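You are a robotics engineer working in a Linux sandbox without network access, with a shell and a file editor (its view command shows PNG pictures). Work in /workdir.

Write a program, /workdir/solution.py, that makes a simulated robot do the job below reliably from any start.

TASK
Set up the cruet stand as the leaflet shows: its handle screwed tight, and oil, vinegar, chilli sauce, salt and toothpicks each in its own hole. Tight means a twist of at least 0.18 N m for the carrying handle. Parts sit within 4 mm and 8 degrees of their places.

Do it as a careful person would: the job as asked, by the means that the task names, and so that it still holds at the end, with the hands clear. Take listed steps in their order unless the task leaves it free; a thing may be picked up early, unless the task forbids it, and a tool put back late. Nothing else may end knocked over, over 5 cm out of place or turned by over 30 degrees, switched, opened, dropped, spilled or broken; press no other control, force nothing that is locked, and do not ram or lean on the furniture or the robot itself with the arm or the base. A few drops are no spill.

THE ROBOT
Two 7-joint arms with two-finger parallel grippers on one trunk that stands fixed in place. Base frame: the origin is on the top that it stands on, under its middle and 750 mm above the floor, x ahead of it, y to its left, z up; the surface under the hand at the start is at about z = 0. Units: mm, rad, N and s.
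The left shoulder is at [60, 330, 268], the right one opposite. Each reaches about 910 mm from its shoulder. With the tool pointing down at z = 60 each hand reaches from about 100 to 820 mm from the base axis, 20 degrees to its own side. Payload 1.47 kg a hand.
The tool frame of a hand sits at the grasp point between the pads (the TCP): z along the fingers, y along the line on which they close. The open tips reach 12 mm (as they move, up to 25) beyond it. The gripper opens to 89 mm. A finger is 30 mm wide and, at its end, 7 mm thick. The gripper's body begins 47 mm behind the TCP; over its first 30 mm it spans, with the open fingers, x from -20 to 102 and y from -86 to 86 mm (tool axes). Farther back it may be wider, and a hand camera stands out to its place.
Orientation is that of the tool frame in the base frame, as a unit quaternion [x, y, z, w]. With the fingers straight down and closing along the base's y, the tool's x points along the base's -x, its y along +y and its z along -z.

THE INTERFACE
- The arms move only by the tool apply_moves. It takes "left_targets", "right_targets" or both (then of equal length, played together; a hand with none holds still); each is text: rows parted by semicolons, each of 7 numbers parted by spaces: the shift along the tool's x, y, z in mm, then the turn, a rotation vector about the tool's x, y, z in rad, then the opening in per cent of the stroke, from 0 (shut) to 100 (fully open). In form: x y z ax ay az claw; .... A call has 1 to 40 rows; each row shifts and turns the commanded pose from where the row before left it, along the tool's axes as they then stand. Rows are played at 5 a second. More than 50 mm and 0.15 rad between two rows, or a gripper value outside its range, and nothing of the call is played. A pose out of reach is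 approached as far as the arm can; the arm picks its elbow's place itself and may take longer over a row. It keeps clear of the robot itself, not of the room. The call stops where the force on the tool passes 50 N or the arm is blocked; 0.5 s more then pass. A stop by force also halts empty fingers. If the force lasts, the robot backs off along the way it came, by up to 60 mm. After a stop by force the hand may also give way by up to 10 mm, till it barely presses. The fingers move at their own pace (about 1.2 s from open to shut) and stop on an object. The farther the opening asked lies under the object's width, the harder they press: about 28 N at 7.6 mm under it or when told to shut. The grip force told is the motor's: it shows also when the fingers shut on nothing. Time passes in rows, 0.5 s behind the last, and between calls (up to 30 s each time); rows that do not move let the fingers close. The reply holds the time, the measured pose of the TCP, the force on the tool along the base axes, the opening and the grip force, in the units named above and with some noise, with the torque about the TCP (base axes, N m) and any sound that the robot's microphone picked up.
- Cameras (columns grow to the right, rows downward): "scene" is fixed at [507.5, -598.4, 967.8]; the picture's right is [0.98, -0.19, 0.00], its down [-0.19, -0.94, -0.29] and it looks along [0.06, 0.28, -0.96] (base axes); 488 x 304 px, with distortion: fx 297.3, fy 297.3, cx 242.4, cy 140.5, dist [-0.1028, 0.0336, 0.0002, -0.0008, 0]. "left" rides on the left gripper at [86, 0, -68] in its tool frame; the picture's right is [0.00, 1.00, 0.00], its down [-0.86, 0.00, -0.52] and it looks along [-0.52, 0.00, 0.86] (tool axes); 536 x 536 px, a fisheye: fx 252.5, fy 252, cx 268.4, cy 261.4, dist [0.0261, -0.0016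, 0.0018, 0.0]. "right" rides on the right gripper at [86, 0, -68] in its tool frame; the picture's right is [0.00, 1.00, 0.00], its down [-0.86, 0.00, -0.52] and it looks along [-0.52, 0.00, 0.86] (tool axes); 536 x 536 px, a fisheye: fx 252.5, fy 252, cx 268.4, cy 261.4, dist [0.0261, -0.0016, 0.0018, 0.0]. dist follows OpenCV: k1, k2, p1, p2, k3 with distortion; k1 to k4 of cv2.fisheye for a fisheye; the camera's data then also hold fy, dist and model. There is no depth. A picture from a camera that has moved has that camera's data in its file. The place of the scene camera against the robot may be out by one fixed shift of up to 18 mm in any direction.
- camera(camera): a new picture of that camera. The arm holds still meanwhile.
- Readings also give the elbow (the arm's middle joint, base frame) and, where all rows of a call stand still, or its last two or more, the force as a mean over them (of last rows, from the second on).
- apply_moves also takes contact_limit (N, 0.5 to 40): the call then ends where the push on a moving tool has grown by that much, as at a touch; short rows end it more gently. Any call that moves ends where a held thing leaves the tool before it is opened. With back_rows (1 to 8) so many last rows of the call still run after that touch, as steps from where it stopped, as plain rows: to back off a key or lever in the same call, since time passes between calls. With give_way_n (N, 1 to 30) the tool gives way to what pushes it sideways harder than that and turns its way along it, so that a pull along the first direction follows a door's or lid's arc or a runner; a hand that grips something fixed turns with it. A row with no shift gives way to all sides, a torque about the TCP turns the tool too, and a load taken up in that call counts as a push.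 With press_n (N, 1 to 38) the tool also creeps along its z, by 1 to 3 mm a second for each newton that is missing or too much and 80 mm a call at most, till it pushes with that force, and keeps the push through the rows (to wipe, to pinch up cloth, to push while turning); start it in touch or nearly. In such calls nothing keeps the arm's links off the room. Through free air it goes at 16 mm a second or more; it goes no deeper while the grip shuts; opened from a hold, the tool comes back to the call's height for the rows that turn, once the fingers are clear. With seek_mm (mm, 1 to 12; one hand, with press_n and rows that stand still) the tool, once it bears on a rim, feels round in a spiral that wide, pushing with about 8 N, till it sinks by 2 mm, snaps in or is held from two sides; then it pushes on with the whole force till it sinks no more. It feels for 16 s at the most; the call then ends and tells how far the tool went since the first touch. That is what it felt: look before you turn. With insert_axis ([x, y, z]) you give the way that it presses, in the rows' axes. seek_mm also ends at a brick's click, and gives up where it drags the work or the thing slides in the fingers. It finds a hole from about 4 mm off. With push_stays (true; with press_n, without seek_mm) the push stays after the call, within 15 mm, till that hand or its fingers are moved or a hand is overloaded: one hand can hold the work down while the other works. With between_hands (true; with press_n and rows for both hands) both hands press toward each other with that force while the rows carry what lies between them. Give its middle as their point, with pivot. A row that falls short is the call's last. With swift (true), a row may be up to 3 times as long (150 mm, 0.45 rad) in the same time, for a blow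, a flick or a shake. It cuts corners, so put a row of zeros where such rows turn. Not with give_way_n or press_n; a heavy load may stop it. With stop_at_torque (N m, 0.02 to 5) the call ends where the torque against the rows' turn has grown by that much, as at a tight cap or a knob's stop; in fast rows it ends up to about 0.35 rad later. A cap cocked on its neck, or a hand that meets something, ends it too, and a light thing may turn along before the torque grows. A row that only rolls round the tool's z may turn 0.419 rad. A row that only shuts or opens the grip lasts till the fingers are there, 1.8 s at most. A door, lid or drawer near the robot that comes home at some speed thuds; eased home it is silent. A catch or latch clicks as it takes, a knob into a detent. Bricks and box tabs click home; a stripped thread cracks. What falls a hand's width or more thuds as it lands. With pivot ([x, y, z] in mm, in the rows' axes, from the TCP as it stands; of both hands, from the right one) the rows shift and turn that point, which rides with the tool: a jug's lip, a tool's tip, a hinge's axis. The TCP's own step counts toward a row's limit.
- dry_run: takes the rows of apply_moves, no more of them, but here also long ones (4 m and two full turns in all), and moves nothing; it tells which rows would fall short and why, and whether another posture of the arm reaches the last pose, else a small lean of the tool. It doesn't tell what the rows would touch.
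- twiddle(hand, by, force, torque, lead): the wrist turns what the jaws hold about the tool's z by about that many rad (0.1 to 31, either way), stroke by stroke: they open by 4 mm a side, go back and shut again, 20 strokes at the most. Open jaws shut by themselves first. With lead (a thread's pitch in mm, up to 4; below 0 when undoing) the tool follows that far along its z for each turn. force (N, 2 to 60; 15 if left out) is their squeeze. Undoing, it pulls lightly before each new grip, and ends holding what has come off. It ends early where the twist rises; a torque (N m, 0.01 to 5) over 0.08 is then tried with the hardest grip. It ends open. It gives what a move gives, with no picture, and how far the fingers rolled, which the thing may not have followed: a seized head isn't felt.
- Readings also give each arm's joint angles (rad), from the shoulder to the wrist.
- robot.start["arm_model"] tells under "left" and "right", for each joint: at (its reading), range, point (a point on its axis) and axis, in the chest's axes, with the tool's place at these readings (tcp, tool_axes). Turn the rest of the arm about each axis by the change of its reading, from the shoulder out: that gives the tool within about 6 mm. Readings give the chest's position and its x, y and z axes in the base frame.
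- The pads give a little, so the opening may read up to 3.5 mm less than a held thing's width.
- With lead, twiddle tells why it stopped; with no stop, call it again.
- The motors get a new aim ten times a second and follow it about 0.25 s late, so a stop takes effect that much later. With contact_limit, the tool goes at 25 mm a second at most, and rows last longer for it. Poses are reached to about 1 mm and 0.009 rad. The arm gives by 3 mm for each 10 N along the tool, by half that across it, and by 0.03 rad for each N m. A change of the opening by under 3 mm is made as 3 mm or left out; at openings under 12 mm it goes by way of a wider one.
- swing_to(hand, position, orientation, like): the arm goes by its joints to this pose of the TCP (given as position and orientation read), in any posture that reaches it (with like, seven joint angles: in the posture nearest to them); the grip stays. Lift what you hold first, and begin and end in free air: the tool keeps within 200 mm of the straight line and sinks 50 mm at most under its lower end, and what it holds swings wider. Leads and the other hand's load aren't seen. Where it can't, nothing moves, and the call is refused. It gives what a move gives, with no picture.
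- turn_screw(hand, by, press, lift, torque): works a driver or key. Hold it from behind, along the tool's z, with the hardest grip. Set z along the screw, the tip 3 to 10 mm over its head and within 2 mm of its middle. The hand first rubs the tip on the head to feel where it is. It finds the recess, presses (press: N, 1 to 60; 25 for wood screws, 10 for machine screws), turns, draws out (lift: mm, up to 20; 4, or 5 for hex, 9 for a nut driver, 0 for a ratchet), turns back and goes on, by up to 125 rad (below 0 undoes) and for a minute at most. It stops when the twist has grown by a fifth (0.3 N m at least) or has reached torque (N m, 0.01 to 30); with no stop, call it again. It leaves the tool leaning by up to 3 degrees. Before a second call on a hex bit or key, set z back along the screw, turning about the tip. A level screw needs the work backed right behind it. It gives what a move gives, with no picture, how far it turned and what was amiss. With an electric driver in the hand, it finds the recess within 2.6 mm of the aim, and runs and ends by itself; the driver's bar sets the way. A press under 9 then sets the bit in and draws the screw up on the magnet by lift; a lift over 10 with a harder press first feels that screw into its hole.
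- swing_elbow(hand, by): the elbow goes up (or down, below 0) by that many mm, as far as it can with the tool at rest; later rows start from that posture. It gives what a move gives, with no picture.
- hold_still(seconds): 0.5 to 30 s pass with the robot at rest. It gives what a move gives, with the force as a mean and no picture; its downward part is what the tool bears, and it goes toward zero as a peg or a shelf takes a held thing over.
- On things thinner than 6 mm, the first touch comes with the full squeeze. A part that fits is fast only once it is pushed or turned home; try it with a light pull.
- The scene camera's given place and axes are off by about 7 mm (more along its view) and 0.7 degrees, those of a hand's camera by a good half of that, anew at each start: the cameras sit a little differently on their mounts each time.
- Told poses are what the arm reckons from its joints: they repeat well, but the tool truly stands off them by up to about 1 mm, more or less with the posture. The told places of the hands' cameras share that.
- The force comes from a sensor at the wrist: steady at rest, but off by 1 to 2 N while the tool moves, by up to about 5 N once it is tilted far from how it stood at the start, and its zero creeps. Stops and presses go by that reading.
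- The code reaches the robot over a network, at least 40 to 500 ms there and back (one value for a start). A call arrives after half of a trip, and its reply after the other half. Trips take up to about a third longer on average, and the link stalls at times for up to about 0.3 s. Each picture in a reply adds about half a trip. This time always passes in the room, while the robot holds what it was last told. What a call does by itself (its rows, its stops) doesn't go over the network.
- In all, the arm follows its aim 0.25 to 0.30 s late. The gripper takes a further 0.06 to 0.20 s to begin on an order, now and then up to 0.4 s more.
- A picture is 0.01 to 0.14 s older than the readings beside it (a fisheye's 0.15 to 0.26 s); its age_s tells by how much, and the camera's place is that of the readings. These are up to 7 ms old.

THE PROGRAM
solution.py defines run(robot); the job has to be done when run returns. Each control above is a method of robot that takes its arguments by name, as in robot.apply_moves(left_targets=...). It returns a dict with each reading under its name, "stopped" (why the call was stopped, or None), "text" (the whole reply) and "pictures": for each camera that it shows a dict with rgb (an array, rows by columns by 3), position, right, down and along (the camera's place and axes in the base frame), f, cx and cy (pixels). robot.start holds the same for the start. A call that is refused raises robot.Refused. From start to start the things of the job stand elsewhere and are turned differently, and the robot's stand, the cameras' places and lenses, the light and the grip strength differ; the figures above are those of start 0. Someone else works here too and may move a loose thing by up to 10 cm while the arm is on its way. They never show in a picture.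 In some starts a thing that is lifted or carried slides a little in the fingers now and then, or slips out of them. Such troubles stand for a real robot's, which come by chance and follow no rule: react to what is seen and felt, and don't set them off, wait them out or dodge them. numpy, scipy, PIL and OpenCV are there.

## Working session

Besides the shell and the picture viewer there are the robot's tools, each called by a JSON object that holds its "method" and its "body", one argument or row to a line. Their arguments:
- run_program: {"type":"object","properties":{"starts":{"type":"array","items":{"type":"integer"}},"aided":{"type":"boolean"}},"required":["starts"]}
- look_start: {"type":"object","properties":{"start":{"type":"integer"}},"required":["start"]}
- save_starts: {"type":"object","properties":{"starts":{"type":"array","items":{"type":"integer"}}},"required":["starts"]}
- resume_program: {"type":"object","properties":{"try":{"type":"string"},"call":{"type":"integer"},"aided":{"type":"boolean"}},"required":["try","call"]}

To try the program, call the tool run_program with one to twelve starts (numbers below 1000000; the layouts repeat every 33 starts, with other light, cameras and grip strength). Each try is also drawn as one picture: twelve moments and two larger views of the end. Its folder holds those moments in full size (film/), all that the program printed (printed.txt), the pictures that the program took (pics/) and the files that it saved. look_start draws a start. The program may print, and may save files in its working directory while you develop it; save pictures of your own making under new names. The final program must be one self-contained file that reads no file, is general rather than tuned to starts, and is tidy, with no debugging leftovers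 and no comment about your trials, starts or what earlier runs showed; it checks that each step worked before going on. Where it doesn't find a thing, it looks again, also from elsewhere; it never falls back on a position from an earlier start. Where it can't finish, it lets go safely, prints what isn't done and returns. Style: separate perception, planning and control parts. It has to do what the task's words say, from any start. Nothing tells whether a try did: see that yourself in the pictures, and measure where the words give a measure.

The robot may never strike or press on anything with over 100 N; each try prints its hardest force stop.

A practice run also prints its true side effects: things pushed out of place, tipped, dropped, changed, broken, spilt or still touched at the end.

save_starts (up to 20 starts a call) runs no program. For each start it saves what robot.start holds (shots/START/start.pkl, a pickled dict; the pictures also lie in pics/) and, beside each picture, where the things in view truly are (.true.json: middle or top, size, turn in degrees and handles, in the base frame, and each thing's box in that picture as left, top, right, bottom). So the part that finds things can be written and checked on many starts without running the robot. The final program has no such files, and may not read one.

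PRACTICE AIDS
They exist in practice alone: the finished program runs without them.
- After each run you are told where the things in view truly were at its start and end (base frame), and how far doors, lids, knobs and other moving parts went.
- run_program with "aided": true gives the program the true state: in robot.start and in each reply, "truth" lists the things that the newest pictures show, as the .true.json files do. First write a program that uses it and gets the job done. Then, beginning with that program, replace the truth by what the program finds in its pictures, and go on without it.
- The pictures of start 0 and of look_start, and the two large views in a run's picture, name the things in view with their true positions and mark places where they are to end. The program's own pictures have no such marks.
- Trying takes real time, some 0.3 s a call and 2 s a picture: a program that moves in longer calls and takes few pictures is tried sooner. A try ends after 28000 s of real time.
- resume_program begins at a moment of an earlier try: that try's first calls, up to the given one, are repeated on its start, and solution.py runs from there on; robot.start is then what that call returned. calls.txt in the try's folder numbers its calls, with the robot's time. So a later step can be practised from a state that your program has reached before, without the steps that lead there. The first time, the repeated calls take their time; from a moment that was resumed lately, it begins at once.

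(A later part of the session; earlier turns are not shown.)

```bash
cd /workdir && ls src dev runs && wc -l src/* && cat src/10_models.py
```

```text
dev:
armview.py
base.py
build.sh
cam.py
colours.py
det1.py
det2.py
e1.py
e2.py
e3.py
e4.py
e5.py
e6.py
geo.py
gridv.py
kin.py
leaf0.py
leaf1.py
leaf2.py
mont.py
only_survey.py
replay.py
stub.py
trace.py

runs:
002_start1
004_start1
005_start1
006_start38
007_start38
008_start38
009_start11
010_start1
011_start38
012_start38
013_start38
014_start40
014_start41
014_start42
014_start43
014_start44
014_start45
014_start46
014_start47
014_start48
014_start49
014_start50
015_start38

src:
10_models.py
20_perception.py
22_fit.py
24_detect.py
30_planning.py
40_control.py
45_worker.py
50_job.py
  341 src/10_models.py
  139 src/20_perception.py
  127 src/22_fit.py
  206 src/24_detect.py
  251 src/30_planning.py
   96 src/40_control.py
  207 src/45_worker.py
   72 src/50_job.py
 1439 total
"""Sets up the cruet stand as its leaflet shows: plate onto the base, handle screwed
tight, then oil and vinegar, then toothpicks, salt and chilli sauce into their holes.

The file has five parts: models, perception, planning, control, and the job itself.
Lengths are in mm and angles in rad; a pose is a 4 x 4 matrix in the robot's base frame.
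"""
from collections import namedtuple

import cv2
import numpy as np
from scipy.sparse.csgraph import dijkstra
from scipy.spatial import cKDTree
from scipy.spatial.transform import Rotation

# ======================================================================================
# MODELS: poses, the shapes of the things, the shape and joints of the robot
# ======================================================================================

X, Y, Z = np.eye(3)


def pose(position=(0, 0, 0), turn=(0, 0, 0)):
    """Pose, or stack of poses, from positions and rotation vectors."""
    position, turn = np.broadcast_arrays(np.asarray(position, float), np.asarray(turn, float))
    result = np.zeros(position.shape[:-1] + (4, 4))
    rotation = Rotation.from_rotvec(turn.reshape(-1, 3).copy()).as_matrix()
    result[..., :3, :3] = rotation.reshape(position.shape[:-1] + (3, 3))
    result[..., :3, 3] = position
    result[..., 3, 3] = 1
    return result


def spin(angle, axis=Z):
    return pose(turn=np.multiply.outer(angle, axis))


def raised(frame, height):
    return pose(np.multiply.outer(height, Z)) @ frame


def inverse(frame):
    return np.linalg.inv(frame)


def place_of(frame):
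    return frame[..., :3, 3]


def turn_of(frame):
    flat = Rotation.from_matrix(frame[..., :3, :3].reshape(-1, 3, 3)).as_rotvec()
    return flat.reshape(frame.shape[:-2] + (3,))


def heading(vector):
    return np.arctan2(vector[..., 1], vector[..., 0])


def lean_of(frame):
    """Angle between a frame's z and the vertical."""
    return np.arccos(np.clip(frame[..., 2, 2], -1, 1))


def is_lying(frame):
    return lean_of(frame) > 0.8


def transform(frame, points):
    return np.asarray(points, float) @ np.swapaxes(frame[..., :3, :3], -1, -2) + frame[..., None, :3, 3]


def length(vectors):
    return np.sqrt(np.sum(np.square(vectors), axis=-1))


def wrapped(angle, period=2 * np.pi):
    return (angle + period / 2) % period - period / 2


def grid(*axes):
    return np.stack(np.meshgrid(*axes, indexing="ij"), -1).reshape(-1, len(axes))


def beads(start, end, radius, spacing):
    """Balls (x, y, z, radius) in a row."""
    count = int(np.ceil(length(np.subtract(end, start)) / spacing)) + 1
    return np.c_[np.linspace(start, end, count), np.full(count, radius)]


SPINS = spin(np.radians(np.arange(0, 360, 15)))


class Shape:
    """A union of boxes and turned parts, with upright bores and printed lines.

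    boxes: (low corner, high corner); turned: (x, y, [(z, radius), ...]);
    bores: (x, y, radius, z of the rim); lines: (start, end).
    """

    def __init__(self, boxes=(), turned=(), bores=(), lines=()):
        self.boxes = [np.array(box, float) for box in boxes]
        self.turned = [(np.array([x, y], float), np.array(profile, float)) for x, y, profile in turned]
        self.bores = bores
        self.round = not boxes
        corners = self.boxes + [np.array([[*(axis - p[:, 1].max()), p[0, 0]], [*(axis + p[:, 1].max()), p[-1, 0]]])
                                for axis, p in self.turned]
        self.low, self.high = np.min(np.vstack(corners), axis=0), np.max(np.vstack(corners), axis=0)
        self.middle = (self.low + self.high) / 2
        self.radius, self.height = self.high[0], self.high[2]
        self._sharp = self._sharp_edges(lines)
        self.balls = self._balls()

    def distance(self, points, reach=60.0):
        """Signed distance of points from the surface, counted up to reach."""
        result = np.full(points.shape[:-1], reach)
        near = np.all((points > self.low - reach) & (points < self.high + reach), axis=-1)
        points = points[near]
        best = np.full(len(points), reach)
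        for low, high in self.boxes:
            best = np.minimum(best, self._corner(np.maximum(low - points, points - high)))
        for axis, profile in self.turned:
            out, z = length(points[:, :2] - axis), points[:, 2]
            for (z0, r0), (z1, r1) in zip(profile, profile[1:]):
                if z1 > z0:
                    beyond = np.c_[out - np.interp(z, (z0, z1), (r0, r1)), np.maximum(z0 - z, z - z1)]
                    best = np.minimum(best, self._corner(beyond))
        for x, y, radius, _ in self.bores:
            best = np.maximum(best, radius - length(points[:, :2] - (x, y)))
        result[near] = best
        return result

    def outline(self, eye):
        """Points and directions of every edge and contour, hidden or not, as seen from eye."""
        pieces = [self._sharp]
        for axis, profile in self.turned:
            toward = eye[:2] - axis
            for (z0, r0), (z1, r1) in zip(profile, profile[1:]):
                if z1 - z0 < 3:
                    continue
                cosine = (r0 + (r1 - r0) / (z1 - z0) * (eye[2] - z0)) / (length(toward) + 1e-6)
                if abs(cosine) < 0.9:
                    for angle in heading(toward) + np.array([-1, 1]) * np.arccos(cosine):
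                        out = np.array([np.cos(angle), np.sin(angle)])
                        pieces.append(self._line([*(axis + r0 * out), z0], [*(axis + r1 * out), z1], 4))
        edges = np.vstack(pieces)
        return edges[:, :3], edges[:, 3:]

    @staticmethod
    def _corner(beyond):
        return length(np.maximum(beyond, 0)) + np.minimum(beyond.max(axis=-1), 0)

    @staticmethod
    def _line(start, end, spacing):
        along = np.subtract(end, start)
        count = max(int(length(along) / spacing), 1)
        steps = (np.arange(count)[:, None] + 0.5) / count
        return np.c_[start + steps * along, np.tile(along / length(along), (count, 1))]

    @staticmethod
    def _circle(x, y, radius, z):
        angle = np.linspace(0, 2 * np.pi, int(6 + 1.4 * radius), endpoint=False)
        cos, sin, zero = np.cos(angle), np.sin(angle), 0 * angle
        return np.c_[x + radius * cos, y + radius * sin, z + zero, -sin, cos, zero]

    def _sharp_edges(self, lines):
        segments = [tuple(np.array(end, float) for end in line) for line in lines]
        for low, high in self.boxes if not lines else ():
            corners = grid(*zip(low, high))
            segments += [(a, b) for a in corners for b in corners if np.sum(b > a) == 1 and np.all(b >= a)]
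        pieces = [self._line(a, b, 7) for a, b in segments]
        pieces += [self._circle(*axis, radius, z) for axis, profile in self.turned for z, radius in profile]
        return np.vstack(pieces + [self._circle(*bore) for bore in self.bores])

    def _balls(self):
        """Balls that fill the shape, to check it for collisions while it is carried."""
        if self.round:
            profile = self.turned[0][1]
            z = np.linspace(self.radius, self.height - 8, 9)
            return np.c_[0 * z, 0 * z, z, np.interp(z, profile[:, 0], profile[:, 1])]
        low, high = self.boxes[0]
        radius = (high[2] - low[2]) / 2
        sheet = grid(*[np.linspace(low[i] + radius, high[i] - radius, count) for i, count in enumerate((11, 7))])
        return np.c_[sheet, np.full((len(sheet), 2), radius)]


TABLE, LEAFLET, BASE, PLATE, HANDLE = "table", "leaflet", "base", "plate", "handle"
OIL, VINEGAR, CHILLI, SALT, TOOTHPICKS = "oil", "vinegar", "chilli sauce", "salt", "toothpicks"
CONDIMENTS = (OIL, VINEGAR, TOOTHPICKS, SALT, CHILLI)  # in the leaflet's order

# The leaflet's plan: where each condiment's hole lies in the plate, and its radius.
HOLES = {OIL: (-52, 24, 23.7), VINEGAR: (52, 24, 23.7), SALT: (-56, -32, 18.2),
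         CHILLI: (0, -36, 17.7), TOOTHPICKS: (56, -32, 15.3)}
FLOOR_TOP, WALL_TOP, PIN_TOP, STUD_TOP = 12.0, 42.0, 50.0, 74.0
PLATE_THICKNESS, BOSS_TOP = 8.0, 20.0
LEAFLET_LEAN = 0.5

CRUET = Shape(turned=[(0, 0, [(0, 22.3), (23.5, 22.3), (68.5, 22.3), (74, 22.3), (97.5, 8.8), (108, 8.8),
                              (108, 10.8), (123.5, 10.8)])])
SHAPES = {
    BASE: Shape(boxes=[((-99.5, -60, 0), (99.5, 60, 12)), ((87.5, -55, 12), (99, 55, 41.3)),
                       ((-99, -55, 12), (-87.5, 55, 41.3))],
                turned=[(0, 0, [(12, 8.8), (41, 8.8), (41, 3.4), (73.5, 3.4)]),
                        (-93, 0, [(41.3, 2.1), (49.5, 2.1)]), (93, 0, [(41.3, 2.1), (49.5, 2.1)])]),
    PLATE: Shape(boxes=[((-100, -60, 0), (100, 60, 8))], turned=[(0, 0, [(8, 11.8), (20, 11.8)])],
                 bores=[(*hole, 8) for hole in HOLES.values()] + [(-93, 0, 3.7, 8), (93, 0, 3.7, 8), (0, 0, 5.3, 20)]),
    HANDLE: Shape(turned=[(0, 0, [(0, 13.8), (16.3, 13.8), (16.3, 4.6), (75, 4.6), (81.5, 13.7), (104, 13.7),
                                  (110, 7)])]),
    OIL: CRUET,
    VINEGAR: CRUET,
    CHILLI: Shape(turned=[(0, 0, [(0, 16.4), (28, 16.4), (52, 16.4), (56, 16.4), (74.5, 9), (82, 9), (82, 10.8),
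                                  (93.5, 10.8)])]),
    SALT: Shape(turned=[(0, 0, [(0, 17), (39.5, 17), (58, 17), (65.7, 17), (70, 12)])]),
    TOOTHPICKS: Shape(turned=[(0, 0, [(0, 14), (45, 14), (61.5, 14), (71.6, 14), (76, 9)])]),
    LEAFLET: Shape(boxes=[((-210, 0, -5), (210, 299, 0)), ((-150, 40, -110), (150, 170, 0))]),
}


def lying(name, x, y, direction):
    """Pose of a round thing on its side, with its middle over (x, y) and its top toward direction."""
    shape = SHAPES[name]
    return pose((x, y, shape.radius), direction * Z) @ spin(np.pi / 2, Y) @ pose(-shape.middle)


def middle_of(name, frame):
    return transform(frame, [SHAPES[name].middle])[..., 0, :]


FULL_OPENING = 89.0
POINTING_DOWN = spin(np.pi, Y)
CAMERA_MOUNT = pose((86, 0, -68), -0.5435 * Y)


def fingertip(opening):
    """How far the tips reach past the TCP: the fingers swing on 55 mm links."""
    return np.sqrt(55.0 ** 2 - (opening / 2 - 9.0) ** 2) - 30.0


def hand_balls(opening):
    """Balls that fill the gripper, its camera and its fingers, in the tool frame."""
    pad, tip = opening / 2, fingertip(opening)
    finger = [beads((-12, pad + 3.5, tip - 3.7), (12, pad + 3.5, tip - 3.7), 4, 6),
              beads((0, pad + 13, tip - 48), (0, pad + 36, tip - 72), 13, 12)]
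    finger += [beads((-10, pad + 6.5, tip - back), (10, pad + 6.5, tip - back), 6.5, 10) for back in (13, 22, 31, 40)]
    finger = np.vstack(finger)
    return np.vstack([finger, finger * (1, -1, 1, 1),
                      beads((-10, -41, -59), (-10, 41, -59), 13, 14), beads((17, -41, -59), (17, 41, -59), 13, 14),
                      beads((3, -28, -85), (3, 28, -85), 28, 19), beads((3, -22, -115), (3, 22, -115), 33, 22),
                      beads((0, -14, -145), (0, 14, -145), 37, 28), beads((0, -15, -170), (0, 15, -170), 40, 30),
                      beads((-45, 0, -92), (-45, 0, -110), 21, 18), beads((45, 0, -116), (68, 0, -100), 11, 12),
                      [(90, 0, -83, 24)]])


class ArmModel:
    """Joints and bulk of one arm; all methods take stacks of postures."""

    # (link, start, end, radius), from the shoulder of the right arm when it stands straight up.
    CAPSULES = [(0, (0, 0, -268), (0, 0, 0), 50), (2, (0, 78, 0), (0, 78, 120), 52), (2, (0, 40, 135), (0, 0, 135), 50),
                (3, (0, 0, 175), (0, 0, 230), 46), (3, (52, 25, 293), (52, -20, 293), 48),
                (4, (52, -62, 293), (-25, -45, 380), 46), (4, (-25, -10, 380), (-25, 0, 490), 47),
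                (5, (-25, -20, 530), (-25, -65, 580), 34), (5, (-25, -62, 610), (-25, -62, 640), 38),
                (6, (-25, 10, 635), (-101, 0, 625), 48), (6, (-101, 0, 660), (-101, 0, 700), 42)]

    def __init__(self, start, side):
        told = start["arm_model"][side]
        chest = pose(start["chest position"])
        chest[:3, :3] = np.transpose(start["chest axes"])
        self.outward = 1.0 if side == "left" else -1.0
        self.limits = np.array(told["range"], float)
        self.points = transform(chest, told["point"])
        self.axes = np.array(told["axis"]) @ chest[:3, :3].T
        self.axes /= length(self.axes)[:, None]
        self.shoulder = self.points[0].copy()
        tool = pose(told["tcp"])
        tool[:3, :3] = Rotation.from_matrix(np.transpose(told["tool_axes"])).as_matrix()
        upright = self._links(-np.array(told["at"]))
        self.points = transform(upright[:7], self.points[:, None])[:, 0]
        self.axes = np.einsum("jab,jb->ja", upright[:7, :3, :3], self.axes)
        self.upright_tool = upright[7] @ chest @ tool
        rows = [(link, beads(a, b, radius, 35)) for link, a, b, radius in self.CAPSULES]
        self.ball_link = np.concatenate([[link] * len(balls) for link, balls in rows])
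        balls = np.vstack([balls for _, balls in rows])
        self.ball_centres, self.ball_radii = balls[:, :3] * (1, -self.outward, 1) + self.shoulder, balls[:, 3]

    def _links(self, joints):
        steps = pose(turn=joints[..., None] * self.axes)
        steps[..., :3, 3] = self.points - np.einsum("...jab,jb->...ja", steps[..., :3, :3], self.points)
        links = [np.broadcast_to(np.eye(4), joints.shape[:-1] + (4, 4))]
        for joint in range(7):
            links.append(links[-1] @ steps[..., joint, :, :])
        return np.stack(links, axis=-3)

    def tool(self, joints):
        return self._links(joints)[..., 7, :, :] @ self.upright_tool

    def centres(self, joints):
        """Centres of the balls that fill the arm."""
        links = self._links(joints)[..., self.ball_link, :, :]
        return np.einsum("...kab,kb->...ka", links[..., :3, :3], self.ball_centres) + place_of(links)

    def solve(self, targets, joints, rounds=40):
        """Postures near the given ones that reach the targets, and whether they do."""
        scale = 300.0
        joints = np.array(np.broadcast_to(joints, targets.shape[:-2] + (7,)))
        for _ in range(rounds):
            links = self._links(joints)
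            tool = links[..., 7, :, :] @ self.upright_tool
            error = np.concatenate([(place_of(targets) - place_of(tool)) / scale, turn_of(targets @ inverse(tool))], -1)
            reached = length(error) < 2e-3
            if reached.all():
                break
            axes = np.einsum("...jab,jb->...ja", links[..., :7, :3, :3], self.axes)
            points = np.einsum("...jab,jb->...ja", links[..., :7, :3, :3], self.points) + links[..., :7, :3, 3]
            slope = np.concatenate([np.cross(axes, place_of(tool)[..., None, :] - points) / scale, axes], -1)
            gram = np.swapaxes(slope, -1, -2) @ slope + 2e-3 * np.eye(6)
            step = (slope @ np.linalg.solve(gram, error[..., None]))[..., 0]
            joints += step / np.maximum(1, length(step) / 0.6)[..., None]
        return joints, reached

    def slack(self, joints):
        """Distance of the tightest joint from its end."""
        return np.minimum(joints - self.limits[:, 0], self.limits[:, 1] - joints).min(axis=-1)

    @staticmethod
    def awkwardness(joints):
        """Grows toward a stretched elbow, a straight wrist and a far twisted forearm."""
        return 8 * np.exp((0.5 - joints[..., 3]) / 0.2) + 5 * np.exp(-np.abs(joints[..., 5]) / 0.25) \
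            + 0.3 * joints[..., 4] ** 2

    def guesses(self, targets):
        """Rough postures for each target, with the elbow and shoulder in several attitudes."""
        wrist = place_of(targets) - 200 * targets[..., :3, 2] - self.shoulder
        bearing = -self.outward * heading(wrist)
        attitudes = np.array([[0.6, -0.35, -0.45, 2.0, -0.2, 1.3, 0], [1.2, -0.7, -0.95, 2.0, -0.5, 1.4, 0],
                              [1.7, -0.5, -1.45, 2.0, -0.5, 1.3, 0], [-1.0, 0.4, 1.2, 1.9, -0.35, 1.2, 0],
                              [-1.7, 0.6, 1.9, 1.9, -0.6, 1.3, 0], [0.0, -0.2, 0.0, 2.0, 0.0, 1.2, 0]])
        joints = attitudes + np.multiply.outer(bearing, np.eye(7)[0])[:, None]
        across = (inverse(self.tool(joints)) @ targets[:, None])[..., :3, 1]
        sense = self.axes[6] @ self.upright_tool[:3, 2]
        joints[..., 6] = sense * wrapped(heading(across) - np.pi / 2)
        return joints
```

```bash
cd /workdir && cat src/20_perception.py src/22_fit.py
```

```text
# ======================================================================================
# PERCEPTION: from pictures to the poses of things
# ======================================================================================

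def edge_field(light, faint):
    """Edges as (cos, sin) of twice their normal's angle; faint ones count for less."""
    shade = np.log(light + 0.01)
    across, down = (cv2.Sobel(shade, -1, *order, scale=1 / 8) for order in ((1, 0), (0, 1)))
    doubled = np.dstack([np.sum(across ** 2 - down ** 2, axis=2), np.sum(2 * across * down, axis=2)])
    return doubled / (length(doubled) + faint)[..., None]


class View:
    """One picture with its camera. Pixels that show the robot itself are left out."""

    def __init__(self, picture, robot_balls, mount_error=np.eye(4)):
        self.told = pose(picture["position"])
        axes = np.transpose([picture["right"], picture["down"], picture["along"]])
        self.told[:3, :3] = Rotation.from_matrix(axes).as_matrix()
        self.frame = self.told @ mount_error
        self.fisheye = picture.get("model") == "fisheye"
        self.distortion = picture["dist"]
        self.focal = np.array([picture["f"], picture["fy"]])
        self.centre = np.array([picture["cx"], picture["cy"]])
        self.light = (np.asarray(picture["rgb"], np.float32) / 255) ** 2.2
        self.smooth = cv2.GaussianBlur(self.light, (0, 0), 0.6)
        self.usable = self._usable(robot_balls)
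        self._edge_maps = {}

    @property
    def eye(self):
        return place_of(self.frame)

    def _image_radius(self, angle):
        k = self.distortion
        if self.fisheye:
            return angle * np.polyval([k[3], k[2], k[1], k[0], 1], angle ** 2)
        slope = np.tan(np.minimum(angle, 1.1))
        return slope * np.polyval([k[4], k[1], k[0], 1], slope ** 2)

    def _usable(self, balls):
        rows, columns = self.light.shape[:2]
        flat = (grid(np.arange(0.5, rows, 2), np.arange(0.5, columns, 2))[:, ::-1] - self.centre) / self.focal
        angles = np.linspace(0, 1.5 if self.fisheye else 1.1, 100)
        angle = np.interp(length(flat), self._image_radius(angles), angles)
        rays = np.c_[flat * (np.sin(angle) / (length(flat) + 1e-9))[:, None], np.cos(angle)].astype(np.float32)
        centres = transform(inverse(self.frame), balls[:, :3])
        distance = length(centres)
        free = angle < 1.08
        for centre, far, radius in zip(centres, distance, balls[:, 3] + 2 + 0.01 * distance):
            if far > 1.3 * radius and centre[2] > 0:
                free &= rays @ centre.astype(np.float32) < np.sqrt(far ** 2 - radius ** 2)
        free = free.reshape((rows + 1) // 2, -1).astype(np.uint8)
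        free[[0, 1, -2, -1]] = free[:, [0, 1, -2, -1]] = 0
        return cv2.resize(free, (columns, rows), interpolation=cv2.INTER_NEAREST)

    def pixels(self, points, frame=None):
        frame = self.frame if frame is None else frame
        local = (points - place_of(frame)) @ frame[:3, :3]
        aside = length(local[..., :2]) + 1e-9
        scale = self._image_radius(np.minimum(np.arctan2(aside, local[..., 2]), 1.6)) / aside
        return self.centre + self.focal * local[..., :2] * scale[..., None]

    def read(self, image, pixels, smooth=cv2.INTER_LINEAR):
        """Values of an image at pixels given in any array shape; zero outside."""
        flat = pixels.reshape(-1, 2).astype(np.float32)
        padded = np.pad(flat, ((0, 1024 - len(flat) % 1024), (0, 0))).reshape(-1, 1024, 2)
        values = cv2.remap(image, padded, None, smooth).reshape((-1,) + image.shape[2:])
        return values[:len(flat)].reshape(pixels.shape[:-1] + image.shape[2:])

    def edge_map(self, tolerance):
        """The picture's edge field, spread over a tolerance in pixels."""
        if tolerance not in self._edge_maps:
            field = edge_field(self.smooth, 0.015) * self.usable[..., None]
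            self._edge_maps[tolerance] = cv2.GaussianBlur(field, (0, 0), tolerance)
        return self._edge_maps[tolerance]

    def shows(self, pixels):
        return self.read(self.usable, pixels, cv2.INTER_NEAREST) > 0


# How dark the leaflet and the table round it are, in 20 mm squares.
INK, LEAFLET_PRINT = " .:-=+*#%", ["%.:---:----..:::.....:%",
                                    "%.   .:...:....::...::%",
                                    "%    ..   .:. .::.:.:.%",
                                    "%            .. . =...%",
                                    "% --   +*+:  ..  .*--.%",
                                    "% #%#+.**#+.===:.=*+=.%",
                                    "%  :+: :=*=.=+++:=*++:%",
                                    "%        .   :=-..:=:.%",
                                    "%.       ..   :::.::..%",
                                    "%        #-.  :--==--.%",
                                    "%  :    -#=+: +%%%%%%-%",
                                    "% :+-. +*%##+.+%%%%%%-%",
                                    "% =++- +#%%#%-+#%%%%%-%",
                                    "%  :=:  .=#%+ =**####-%",
                                    "%         .-....:::::-%",
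                                    "%%%%%%%%%%%%%%%%%%%%%%%"]


def search(score, guesses, steps, keep=12, rounds=3):
    """The best of the guesses after they have been refined on ever finer grids, and its score."""
    offsets = grid(*[np.array([-0.5, 0, 0.5]) * step if step else [0] for step in steps])
    for refinement in range(rounds + 1):
        scores = np.concatenate([score(part) for part in np.array_split(guesses, len(guesses) // 2000 + 1)])
        best = np.argsort(-scores)[:keep]
        if refinement == rounds:
            return guesses[best[0]], scores[best[0]]
        guesses = (guesses[best, None] + offsets / 2 ** refinement).reshape(-1, len(steps))


def find_leaflet(views):
    """Pose of the leaflet's board, by correlation with its print; None if it isn't seen."""
    paper = -np.array([INK.index(mark) for row in LEAFLET_PRINT for mark in row], float)
    squares = np.c_[grid(np.arange(290, -11, -20), np.arange(-220, 221, 20))[:, ::-1], 0 * paper]
    blues = [cv2.GaussianBlur(np.sqrt(view.light[..., 2]), (0, 0), 5 if view.fisheye else 2.5) for view in views]

    def boards(guesses):
        return pose(guesses * (1, 1, 0), guesses * Z) @ pose(2 * Z, (np.pi / 2 - LEAFLET_LEAN) * X)

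    def score(guesses):
        frames, total = boards(guesses), 0
        for view, blue in zip(views, blues):
            facing = np.sum((view.eye - place_of(frames)) * frames[:, :3, 2], axis=1) > 60
            pixels = view.pixels(transform(frames[facing], squares))
            seen, value = view.shows(pixels), view.read(blue, pixels)
            count = seen.sum(axis=1) + 1e-6
            a, b = [seen * (v - (np.sum(seen * v, axis=1) / count)[:, None]) for v in (value, paper)]
            match = np.zeros(len(frames))
            match[facing] = count * np.maximum(np.sum(a * b, axis=1) / (length(a) * length(b) + 1e-6), 0) ** 4
            total = total + match
        return total

    steps = (25, 25, np.pi / 18)
    guesses = grid(np.arange(100, 650, steps[0]), np.arange(-450, 451, steps[1]), np.arange(-np.pi, np.pi, steps[2]))
    best, evidence = search(score, guesses, steps, keep=30, rounds=4)
    return boards(best) if evidence > 50 else None


# A pose that is roughly known: it may be off by spread (3 shifts, 3 turns) in the anchor's axes.
Guess = namedtuple("Guess", "frame anchor spread")
Sighting = namedtuple("Sighting", "frame support points")


def resting(name, frame, spread=10.0):
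    return Guess(frame, pose(middle_of(name, frame)), (spread, spread, 0.5, 0.002, 0.002, spread / 60))


def pinched(frame, tool):
    """Between the pads a thing can slide and swivel, but hardly move across them."""
    return Guess(frame, tool @ pose(12 * Z), (3, 0.4, 3, 0.006, 0.07, 0.08))


def varied(guess, change):
    return guess.anchor @ pose(change[..., :3], change[..., 3:]) @ inverse(guess.anchor) @ guess.frame


def visible_outline(view, name, things):
    """The edges of a thing that the view shows, in the thing's own frame."""
    frame = things[name]
    local, along = SHAPES[name].outline(transform(inverse(frame), [view.eye])[0])
    points = transform(frame, local)
    sight = view.eye - points
    sight /= length(sight)[:, None]
    keep = view.shows(view.pixels(points)) & (np.abs(np.sum(along @ frame[:3, :3].T * sight, axis=1)) < 0.9)
    rays = points[keep, None] + sight[keep, None] * np.r_[1:16:1.5, 16:200:4][:, None]
    hidden = np.zeros(len(rays), bool)
    for other, other_frame in things.items():
        hidden |= np.any(SHAPES[other].distance(transform(inverse(other_frame), rays), reach=0.0) < -0.3, axis=1)
    return local[keep][~hidden], along[keep][~hidden]


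def edge_normals(view, points, along, camera=None):
    pixels = view.pixels(points, camera)
    tangent = view.pixels(points + 0.5 * along, camera) - pixels
    return pixels, tangent[..., ::-1] * (-1, 1) / (length(tangent)[..., None] + 1e-9)


def edge_offsets(view, pixels, normals, reach):
    """How far along its normal the picture's edge lies from each pixel; nan where there is none."""
    steps = np.arange(-reach - 1.5, reach + 1.51, 0.5)
    line = pixels[:, None] + steps[:, None] * normals[:, None]
    beside = (normals[:, ::-1] * (1, -1))[:, None]
    profile = sum(view.read(view.smooth, line + side * beside, cv2.INTER_CUBIC) for side in (-1, 0, 1)) / 3
    slope = length(profile[:, 2:] - profile[:, :-2])
    before, here, after, steps = slope[:, :-2], slope[:, 1:-1], slope[:, 2:], steps[2:-2]
    peaks = (here >= after) & (here > before) & (here > 0.04 * length(profile[:, 2:-2]) + 0.002)
    peaks &= view.shows(line[:, 2:-2])
    best = np.arange(len(pixels)), np.argmax(here * peaks * np.exp(-(steps / reach) ** 2), axis=1)
    between = 0.25 * (before - after)[best] / ((before - 2 * here + after)[best] - 1e-9)
    return np.where(peaks[best], steps[best[1]] + between, np.nan)


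def fit(views, guesses, things, reaches=(6, 6, 4, 4, 3, 2, 2), mount_spread=(1e-3,) * 3 + (1e-5,) * 3):
    """Moves the guessed things until their edges lie on those in the pictures.

    With a mount_spread the camera's seat on the hand is fitted too. Returns a Sighting
    for each thing, and the camera's correction.
    """
    names = list(guesses)
    state = np.zeros((len(names) + 1, 6))
    prior = 1 / np.square(np.concatenate([guesses[name].spread for name in names] + [mount_spread]))

    def moved():
        return {name: varied(guess, change) for (name, guess), change in zip(guesses.items(), state)}

    def leverage(frame, points, pull):
        return np.c_[pull @ frame[:3, :3], np.cross(points - place_of(frame), pull) @ frame[:3, :3]]

    for stage, reach in enumerate(reaches):
        frames = moved()
        if stage in (0, len(reaches) - 2):
            outlines = [(view, index, *visible_outline(view, name, things | frames))
                        for view in views for index, name in enumerate(names)]
        stiffness, force = np.diag(prior), -prior * state.ravel()
        hits, counts = np.zeros((2, len(names)))
        for view, index, local, along in outlines:
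            if len(local) < 10:
                continue
            frame, camera = frames[names[index]], view.frame @ pose(*state[-1].reshape(2, 3))
            points = transform(frame, local)
            pixels, normals = edge_normals(view, points, along @ frame[:3, :3].T, camera)
            offset = np.nan_to_num(edge_offsets(view, pixels, normals, reach), nan=1e3)
            pull = np.sum((view.pixels(points + np.eye(3)[:, None], camera) - pixels) * normals, axis=-1).T
            slope = np.c_[leverage(guesses[names[index]].anchor, points, pull), -leverage(camera, points, pull)]
            weight = 0.5 / (1 + (offset / (0.4 * reach)) ** 2) ** 2
            columns = np.r_[6 * index:6 * index + 6, -6:0]
            stiffness[np.ix_(columns, columns)] += slope.T @ (weight[:, None] * slope)
            force[columns] += slope.T @ (weight * offset)
            hits[index] += np.sum(np.abs(offset) < 1)
            counts[index] += len(offset)
        state += np.linalg.solve(stiffness, force).reshape(-1, 6)
    sightings = {name: Sighting(frame, hit / max(count, 1), count)
                 for (name, frame), hit, count in zip(moved().items(), hits, counts)}
    return sightings, pose(*state[-1].reshape(2, 3))


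def hunt(views, name, guess, things):
    """The pose whose outline matches best, in a wide range round a guess."""
    random = np.random.default_rng(0)
    spread = 2.5 * np.array(guess.spread)
    changes = random.uniform(-1.5, 1.5, (1500, 6)) * spread
    outlines = [[part[::len(part) // 90 + 1] for part in visible_outline(view, name, things | {name: guess.frame})]
                for view in views]
    for stage, tolerance in enumerate((4, 4, 2.5, 2.5, 1.5, 1.5)):
        frames, score = varied(guess, changes), 0
        for view, (local, along) in zip(views, outlines):
            pixels, normals = edge_normals(view, transform(frames, local), along @ np.swapaxes(frames[:, :3, :3], 1, 2))
            doubled = np.stack([normals[..., 0] ** 2 - normals[..., 1] ** 2, 2 * np.prod(normals, axis=-1)], axis=-1)
            score = score + np.sum(view.read(view.edge_map(tolerance), pixels) * doubled, axis=(1, 2))
        best = changes[np.argsort(-score)[:15]]
        changes = np.vstack([best, np.repeat(best, 25, axis=0) + random.normal(size=(375, 6)) * spread * 0.25 * 0.6 ** stage])
    return varied(guess, best[0])


def track(views, name, guess, things):
    """Sighting of a thing near a guess, with a wider search if it isn't right there."""
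    sighting = fit(views, {name: guess}, things)[0][name]
    if sighting.support < 0.65 and sighting.points >= 25:
        found = guess._replace(frame=hunt(views, name, guess, things))
        other = fit(views, {name: found}, things, (4, 4, 3, 2, 2))[0][name]
        if other.support * other.points > 1.15 * sighting.support * sighting.points:
            return other
    return sighting
```

```bash
cd /workdir && cat src/24_detect.py
```

```text
# Colours as (hue, blueness, brightness), each taken against the table's: mean and spread.
COLOURS = {"table": ((-0.02, 0.0, 0.0), (0.14, 0.4, 0.9)), "light wood": ((-0.22, 0.15, 0.7), (0.09, 0.25, 0.55)),
           "dark wood": ((0.35, 0.5, -1.1), (0.17, 0.25, 0.9)), "pale": ((-0.06, 0.72, 0.2), (0.14, 0.27, 1.0)),
           "green": ((-1.45, -1.0, -1.4), (0.45, 0.7, 0.7)), "maroon": ((1.35, 1.25, -1.9), (0.5, 0.65, 0.7)),
           "red": ((1.8, 0.25, -1.6), (0.6, 0.38, 0.6)), "yellow": ((-0.75, -1.35, -0.9), (0.35, 0.6, 0.7))}
# The colour of each thing; of a round one between two heights.
PAINT = {BASE: [("dark wood", 0, 0)], PLATE: [("light wood", 0, 0)], OIL: [("green", 55, 118)],
         VINEGAR: [("maroon", 55, 118)], CHILLI: [("red", 42, 88)], TOOTHPICKS: [("yellow", 8, 70)],
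         SALT: [("pale", 10, 62)], HANDLE: [("pale", 6, 60), ("dark wood", 82, 102)]}


def tones(light):
    red, green, blue = np.moveaxis(np.log(light + 0.004), -1, 0)
    return np.stack([red - green + 0.62 * (blue - green), blue - green, (red + green + blue) / 3], axis=-1)


def table_tone(views, spots):
    """The usual tone at these spots of the table, which tells the light and the camera's cast."""
    pixels = [view.pixels(spots) for view in views]
    return np.median(np.vstack([tones(view.read(view.smooth, p)[view.shows(p)]) for view, p in zip(views, pixels)]), axis=0)


def colour_odds(light, table):
    """For each pixel, how likely it is to be of each of the COLOURS."""
    means, spreads = np.moveaxis(np.array(list(COLOURS.values()), np.float32), 1, 0)
    misfit = np.sum(((tones(light) - table.astype(np.float32))[..., None, :] - means) ** 2 / spreads ** 2, axis=-1)
    odds = (1 + misfit / 6) ** -4.5 / np.prod(spreads, axis=1)
    return odds / (odds.sum(axis=-1, keepdims=True) + 0.01)


def paint_points(name):
    """Points in a thing, and the number of the colour that should be seen toward each."""
    shape = SHAPES[name]
    if shape.round:
        rows = [(0, 0, z, list(COLOURS).index(colour)) for colour, *span in PAINT[name] for z in np.linspace(*span, 6)]
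    else:
        top = shape.boxes[0][1, 2]
        sheet = grid(np.arange(-84, 85, 12), np.arange(-48, 49, 12), [top - 3], [list(COLOURS).index(PAINT[name][0][0])])
        rows = sheet[shape.distance(sheet[:, :3]) < -2.5] + (0, 0, 3, 0)
    return np.array(rows)[:, :3], np.array(rows)[:, 3].astype(int)


def colour_match(views, name, frame, table):
    """Share of a thing's places in the pictures that have its colour."""
    points, colours = paint_points(name)
    odds = []
    for view in views:
        pixels = view.pixels(transform(frame, points))
        seen = colour_odds(view.read(view.smooth, pixels), table)[np.arange(len(colours)), colours]
        odds += list(seen[view.shows(pixels)])
    return np.mean(odds) if odds else 0.0


class TopView:
    """Edges and colours in level slices of the room, averaged over several views."""

    CELL, CELLS = 2.5, 400

    def __init__(self, views, middle, table):
        self.views, self.table = views, table
        self.corner = np.array(middle[:2]) - self.CELL * self.CELLS / 2
        self.places = self.corner + self.CELL * grid(range(self.CELLS), range(self.CELLS)).reshape(self.CELLS, -1, 2)
        self._odds = [colour_odds(view.smooth, table) for view in views]
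        self._slices = {}

    def slice(self, height):
        if height not in self._slices:
            total, count = 0, 0.7
            for view, odds in zip(self.views, self._odds):
                pixels = view.pixels(np.dstack([self.places, np.full(self.places.shape[:2], height)]))
                seen = cv2.erode(view.shows(pixels).astype(np.uint8), np.ones((3, 3)))[..., None]
                edges = cv2.GaussianBlur(edge_field(view.read(view.smooth, pixels), 0.04), (0, 0), 1.0)
                colours = [view.read(np.ascontiguousarray(part), pixels) for part in np.split(odds, 2, axis=2)]
                total, count = total + np.dstack([edges, *colours]) * seen, count + seen
            self._slices[height] = np.ascontiguousarray(np.moveaxis(total / count, 2, 0), np.float32)
        return self._slices[height]

    def scores(self, name, frame):
        """How well the thing would match at each place, if it were shifted there from this pose."""
        shape = SHAPES[name]
        local, along = shape.outline(transform(inverse(frame), [1e5 * Z])[0])
        edges, along = transform(frame, local), along @ frame[:3, :3].T
        paints, colours = paint_points(name)
        paints = transform(frame, paints)
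        if not shape.round:
            levels, band = np.unique([round(frame[2, 3] + high[2]) for _, high in shape.boxes]), 2
        elif is_lying(frame):
            levels, band = np.round(paints[:1, 2]), 4
        else:
            levels, band = np.arange(20, 190, 25), 7
        keep = (np.abs(edges[:, 2, None] - levels).min(axis=1) < band) & (np.abs(along[:, 2]) < 0.5)
        edges, along = edges[keep], along[keep]
        round_it = paints + (shape.radius + 18) * SPINS[::4, None, :3, 0] * shape.round
        marks = [(edges, 0, 2 * (along[:, 0] ** 2 - along[:, 1] ** 2)), (edges, 1, -4 * along[:, 0] * along[:, 1]),
                 (paints, 2 + colours, 1.0), (round_it, 2 + colours, -0.5 * shape.round)]
        kernels = np.zeros((len(levels), 2 + len(COLOURS), 101, 101), np.float32)
        for points, channel, weight in marks:
            level = np.abs(points[..., 2, None] - levels).argmin(axis=-1)
            cell = np.round(points[..., :2] / self.CELL).astype(int) + 50
            np.add.at(kernels, (level, channel, cell[..., 0], cell[..., 1]), weight / level.size)
        return sum(cv2.filter2D(self.slice(levels[level])[channel], -1, kernels[level, channel], borderType=cv2.BORDER_CONSTANT)
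                   for level, channel in zip(*np.nonzero(kernels.any(axis=(2, 3)))))

    def candidates(self, name, frames, free, count=3):
        """The best places for a thing, each with the best of the given poses."""
        scores = np.array([self.scores(name, frame) for frame in frames])
        best = np.where(free, scores.max(axis=0), -np.inf)
        for _ in range(count):
            cell = np.unravel_index(np.argmax(best), best.shape)
            yield pose((*self.places[cell], 0)) @ frames[np.argmax(scores[:, cell[0], cell[1]])]
            best[length(self.places - self.places[cell]) < 30] = -np.inf


class Tracker:
    """Keeps the poses of the things up to date from the pictures of the working hand."""

    def __init__(self):
        self.things = {}
        self.assembled = [BASE]
        self.table = None
        self.mount_error = np.eye(4)

    @property
    def stand(self):
        """The part by which the stand is seen best."""
        return PLATE if PLATE in self.assembled else BASE

    def loose(self):
        return [name for name in (PLATE, OIL, VINEGAR, CHILLI, TOOTHPICKS, HANDLE, SALT) if name not in self.assembled]

    def before_leaflet(self, along, ahead):
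        """Places on the table, measured from the middle of the leaflet's lower edge."""
        leaflet = self.things[LEAFLET]
        foot = pose(place_of(leaflet) * (1, 1, 0), heading(leaflet[:3, 0]) * Z)
        return transform(foot, grid(along, np.negative(ahead), [0]))

    def update(self, name, frame):
        if name == self.stand and name in self.things:
            change = frame @ inverse(self.things[name])
            self.things.update({part: change @ self.things[part] for part in self.assembled})
        self.things[name] = frame

    def confirm(self, views, name, guess):
        """Updates a thing's pose if the pictures show it near the guess, and tells whether they do."""
        sighting = track(views, name, guess, self.things)
        seen = sighting.points >= 25 and sighting.support > 0.45 and \
            colour_match(views, name, sighting.frame, self.table) > 0.2
        if seen:
            self.update(name, sighting.frame)
        return seen

    def is_gone(self, view, name):
        """Whether a thing should be in plain view but isn't there."""
        if length(middle_of(name, self.things[name]) - view.eye) > 400:
            return False
        sighting = fit([view], {name: resting(name, self.things[name], 3)}, self.things, (3, 2, 2))[0][name]
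        return sighting.points >= 70 and sighting.support < 0.3

    def calibrate(self, views, frames):
        """Finds how the camera really sits on the hand, from things seen from several sides."""
        guesses = {name: resting(name, frame) for name, frame in frames.items()}
        sightings, correction = fit(views, guesses, self.things, (8, 8, 8, 6, 6, 4, 4, 3, 2, 2), (4, 4, 7) + (0.01,) * 3)
        self.mount_error = self.mount_error @ correction
        for view in views:
            view.frame = view.told @ self.mount_error
        return sightings

    def find_all(self, views, held=None):
        """Looks for the stand and every loose thing; returns the names of those not found."""
        first = self.table is None
        if first:
            self.table = table_tone(views, self.before_leaflet(range(-250, 251, 10), range(30, 380, 10)))
        top = TopView(views, self.before_leaflet([0], [230])[0], self.table)
        if first:
            self.calibrate(views, {name: next(top.candidates(name, [np.eye(4)], self._free(top))) for name in CONDIMENTS})
        wanted = [name for name in [self.stand] + self.loose() if name != held]
        astray = [name for name in wanted
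                  if name not in self.things or not self.confirm(views, name, resting(name, self.things[name], 3))]
        for name in astray:
            if name != self.stand:
                self.things.pop(name, None)
        return [name for name in astray if not self._find(top, name)]

    def _free(self, top, ignore=()):
        """Where on the table there is room for the middle of another thing."""
        points = np.dstack([top.places, np.full(top.places.shape[:2], 6.0)])
        free = np.ones(points.shape[:2], bool)
        for name, frame in self.things.items():
            local = transform(inverse(frame), points)
            if name == LEAFLET:
                free &= (np.abs(local[..., 0]) > 215) | (local[..., 2] > 0)
            elif name not in ignore:
                free &= SHAPES[name].distance(local, 10.0) > 5
        return free

    def _find(self, top, name):
        if SHAPES[name].round:
            attitudes = [[np.eye(4)], [lying(name, 0, 0, direction) for direction in np.radians(range(0, 360, 10))]]
        else:
            height = WALL_TOP if name == self.stand == PLATE else 0
            attitudes = [pose(height * Z, np.outer(np.radians(range(0, 360 if name == PLATE else 180, 5)), Z))]
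        free = self._free(top, self.assembled if name == self.stand else ())
        return any(self.confirm(top.views, name, resting(name, frame, 6))
                   for frames in attitudes[::-1 if name == HANDLE else 1] for frame in top.candidates(name, frames, free))
```

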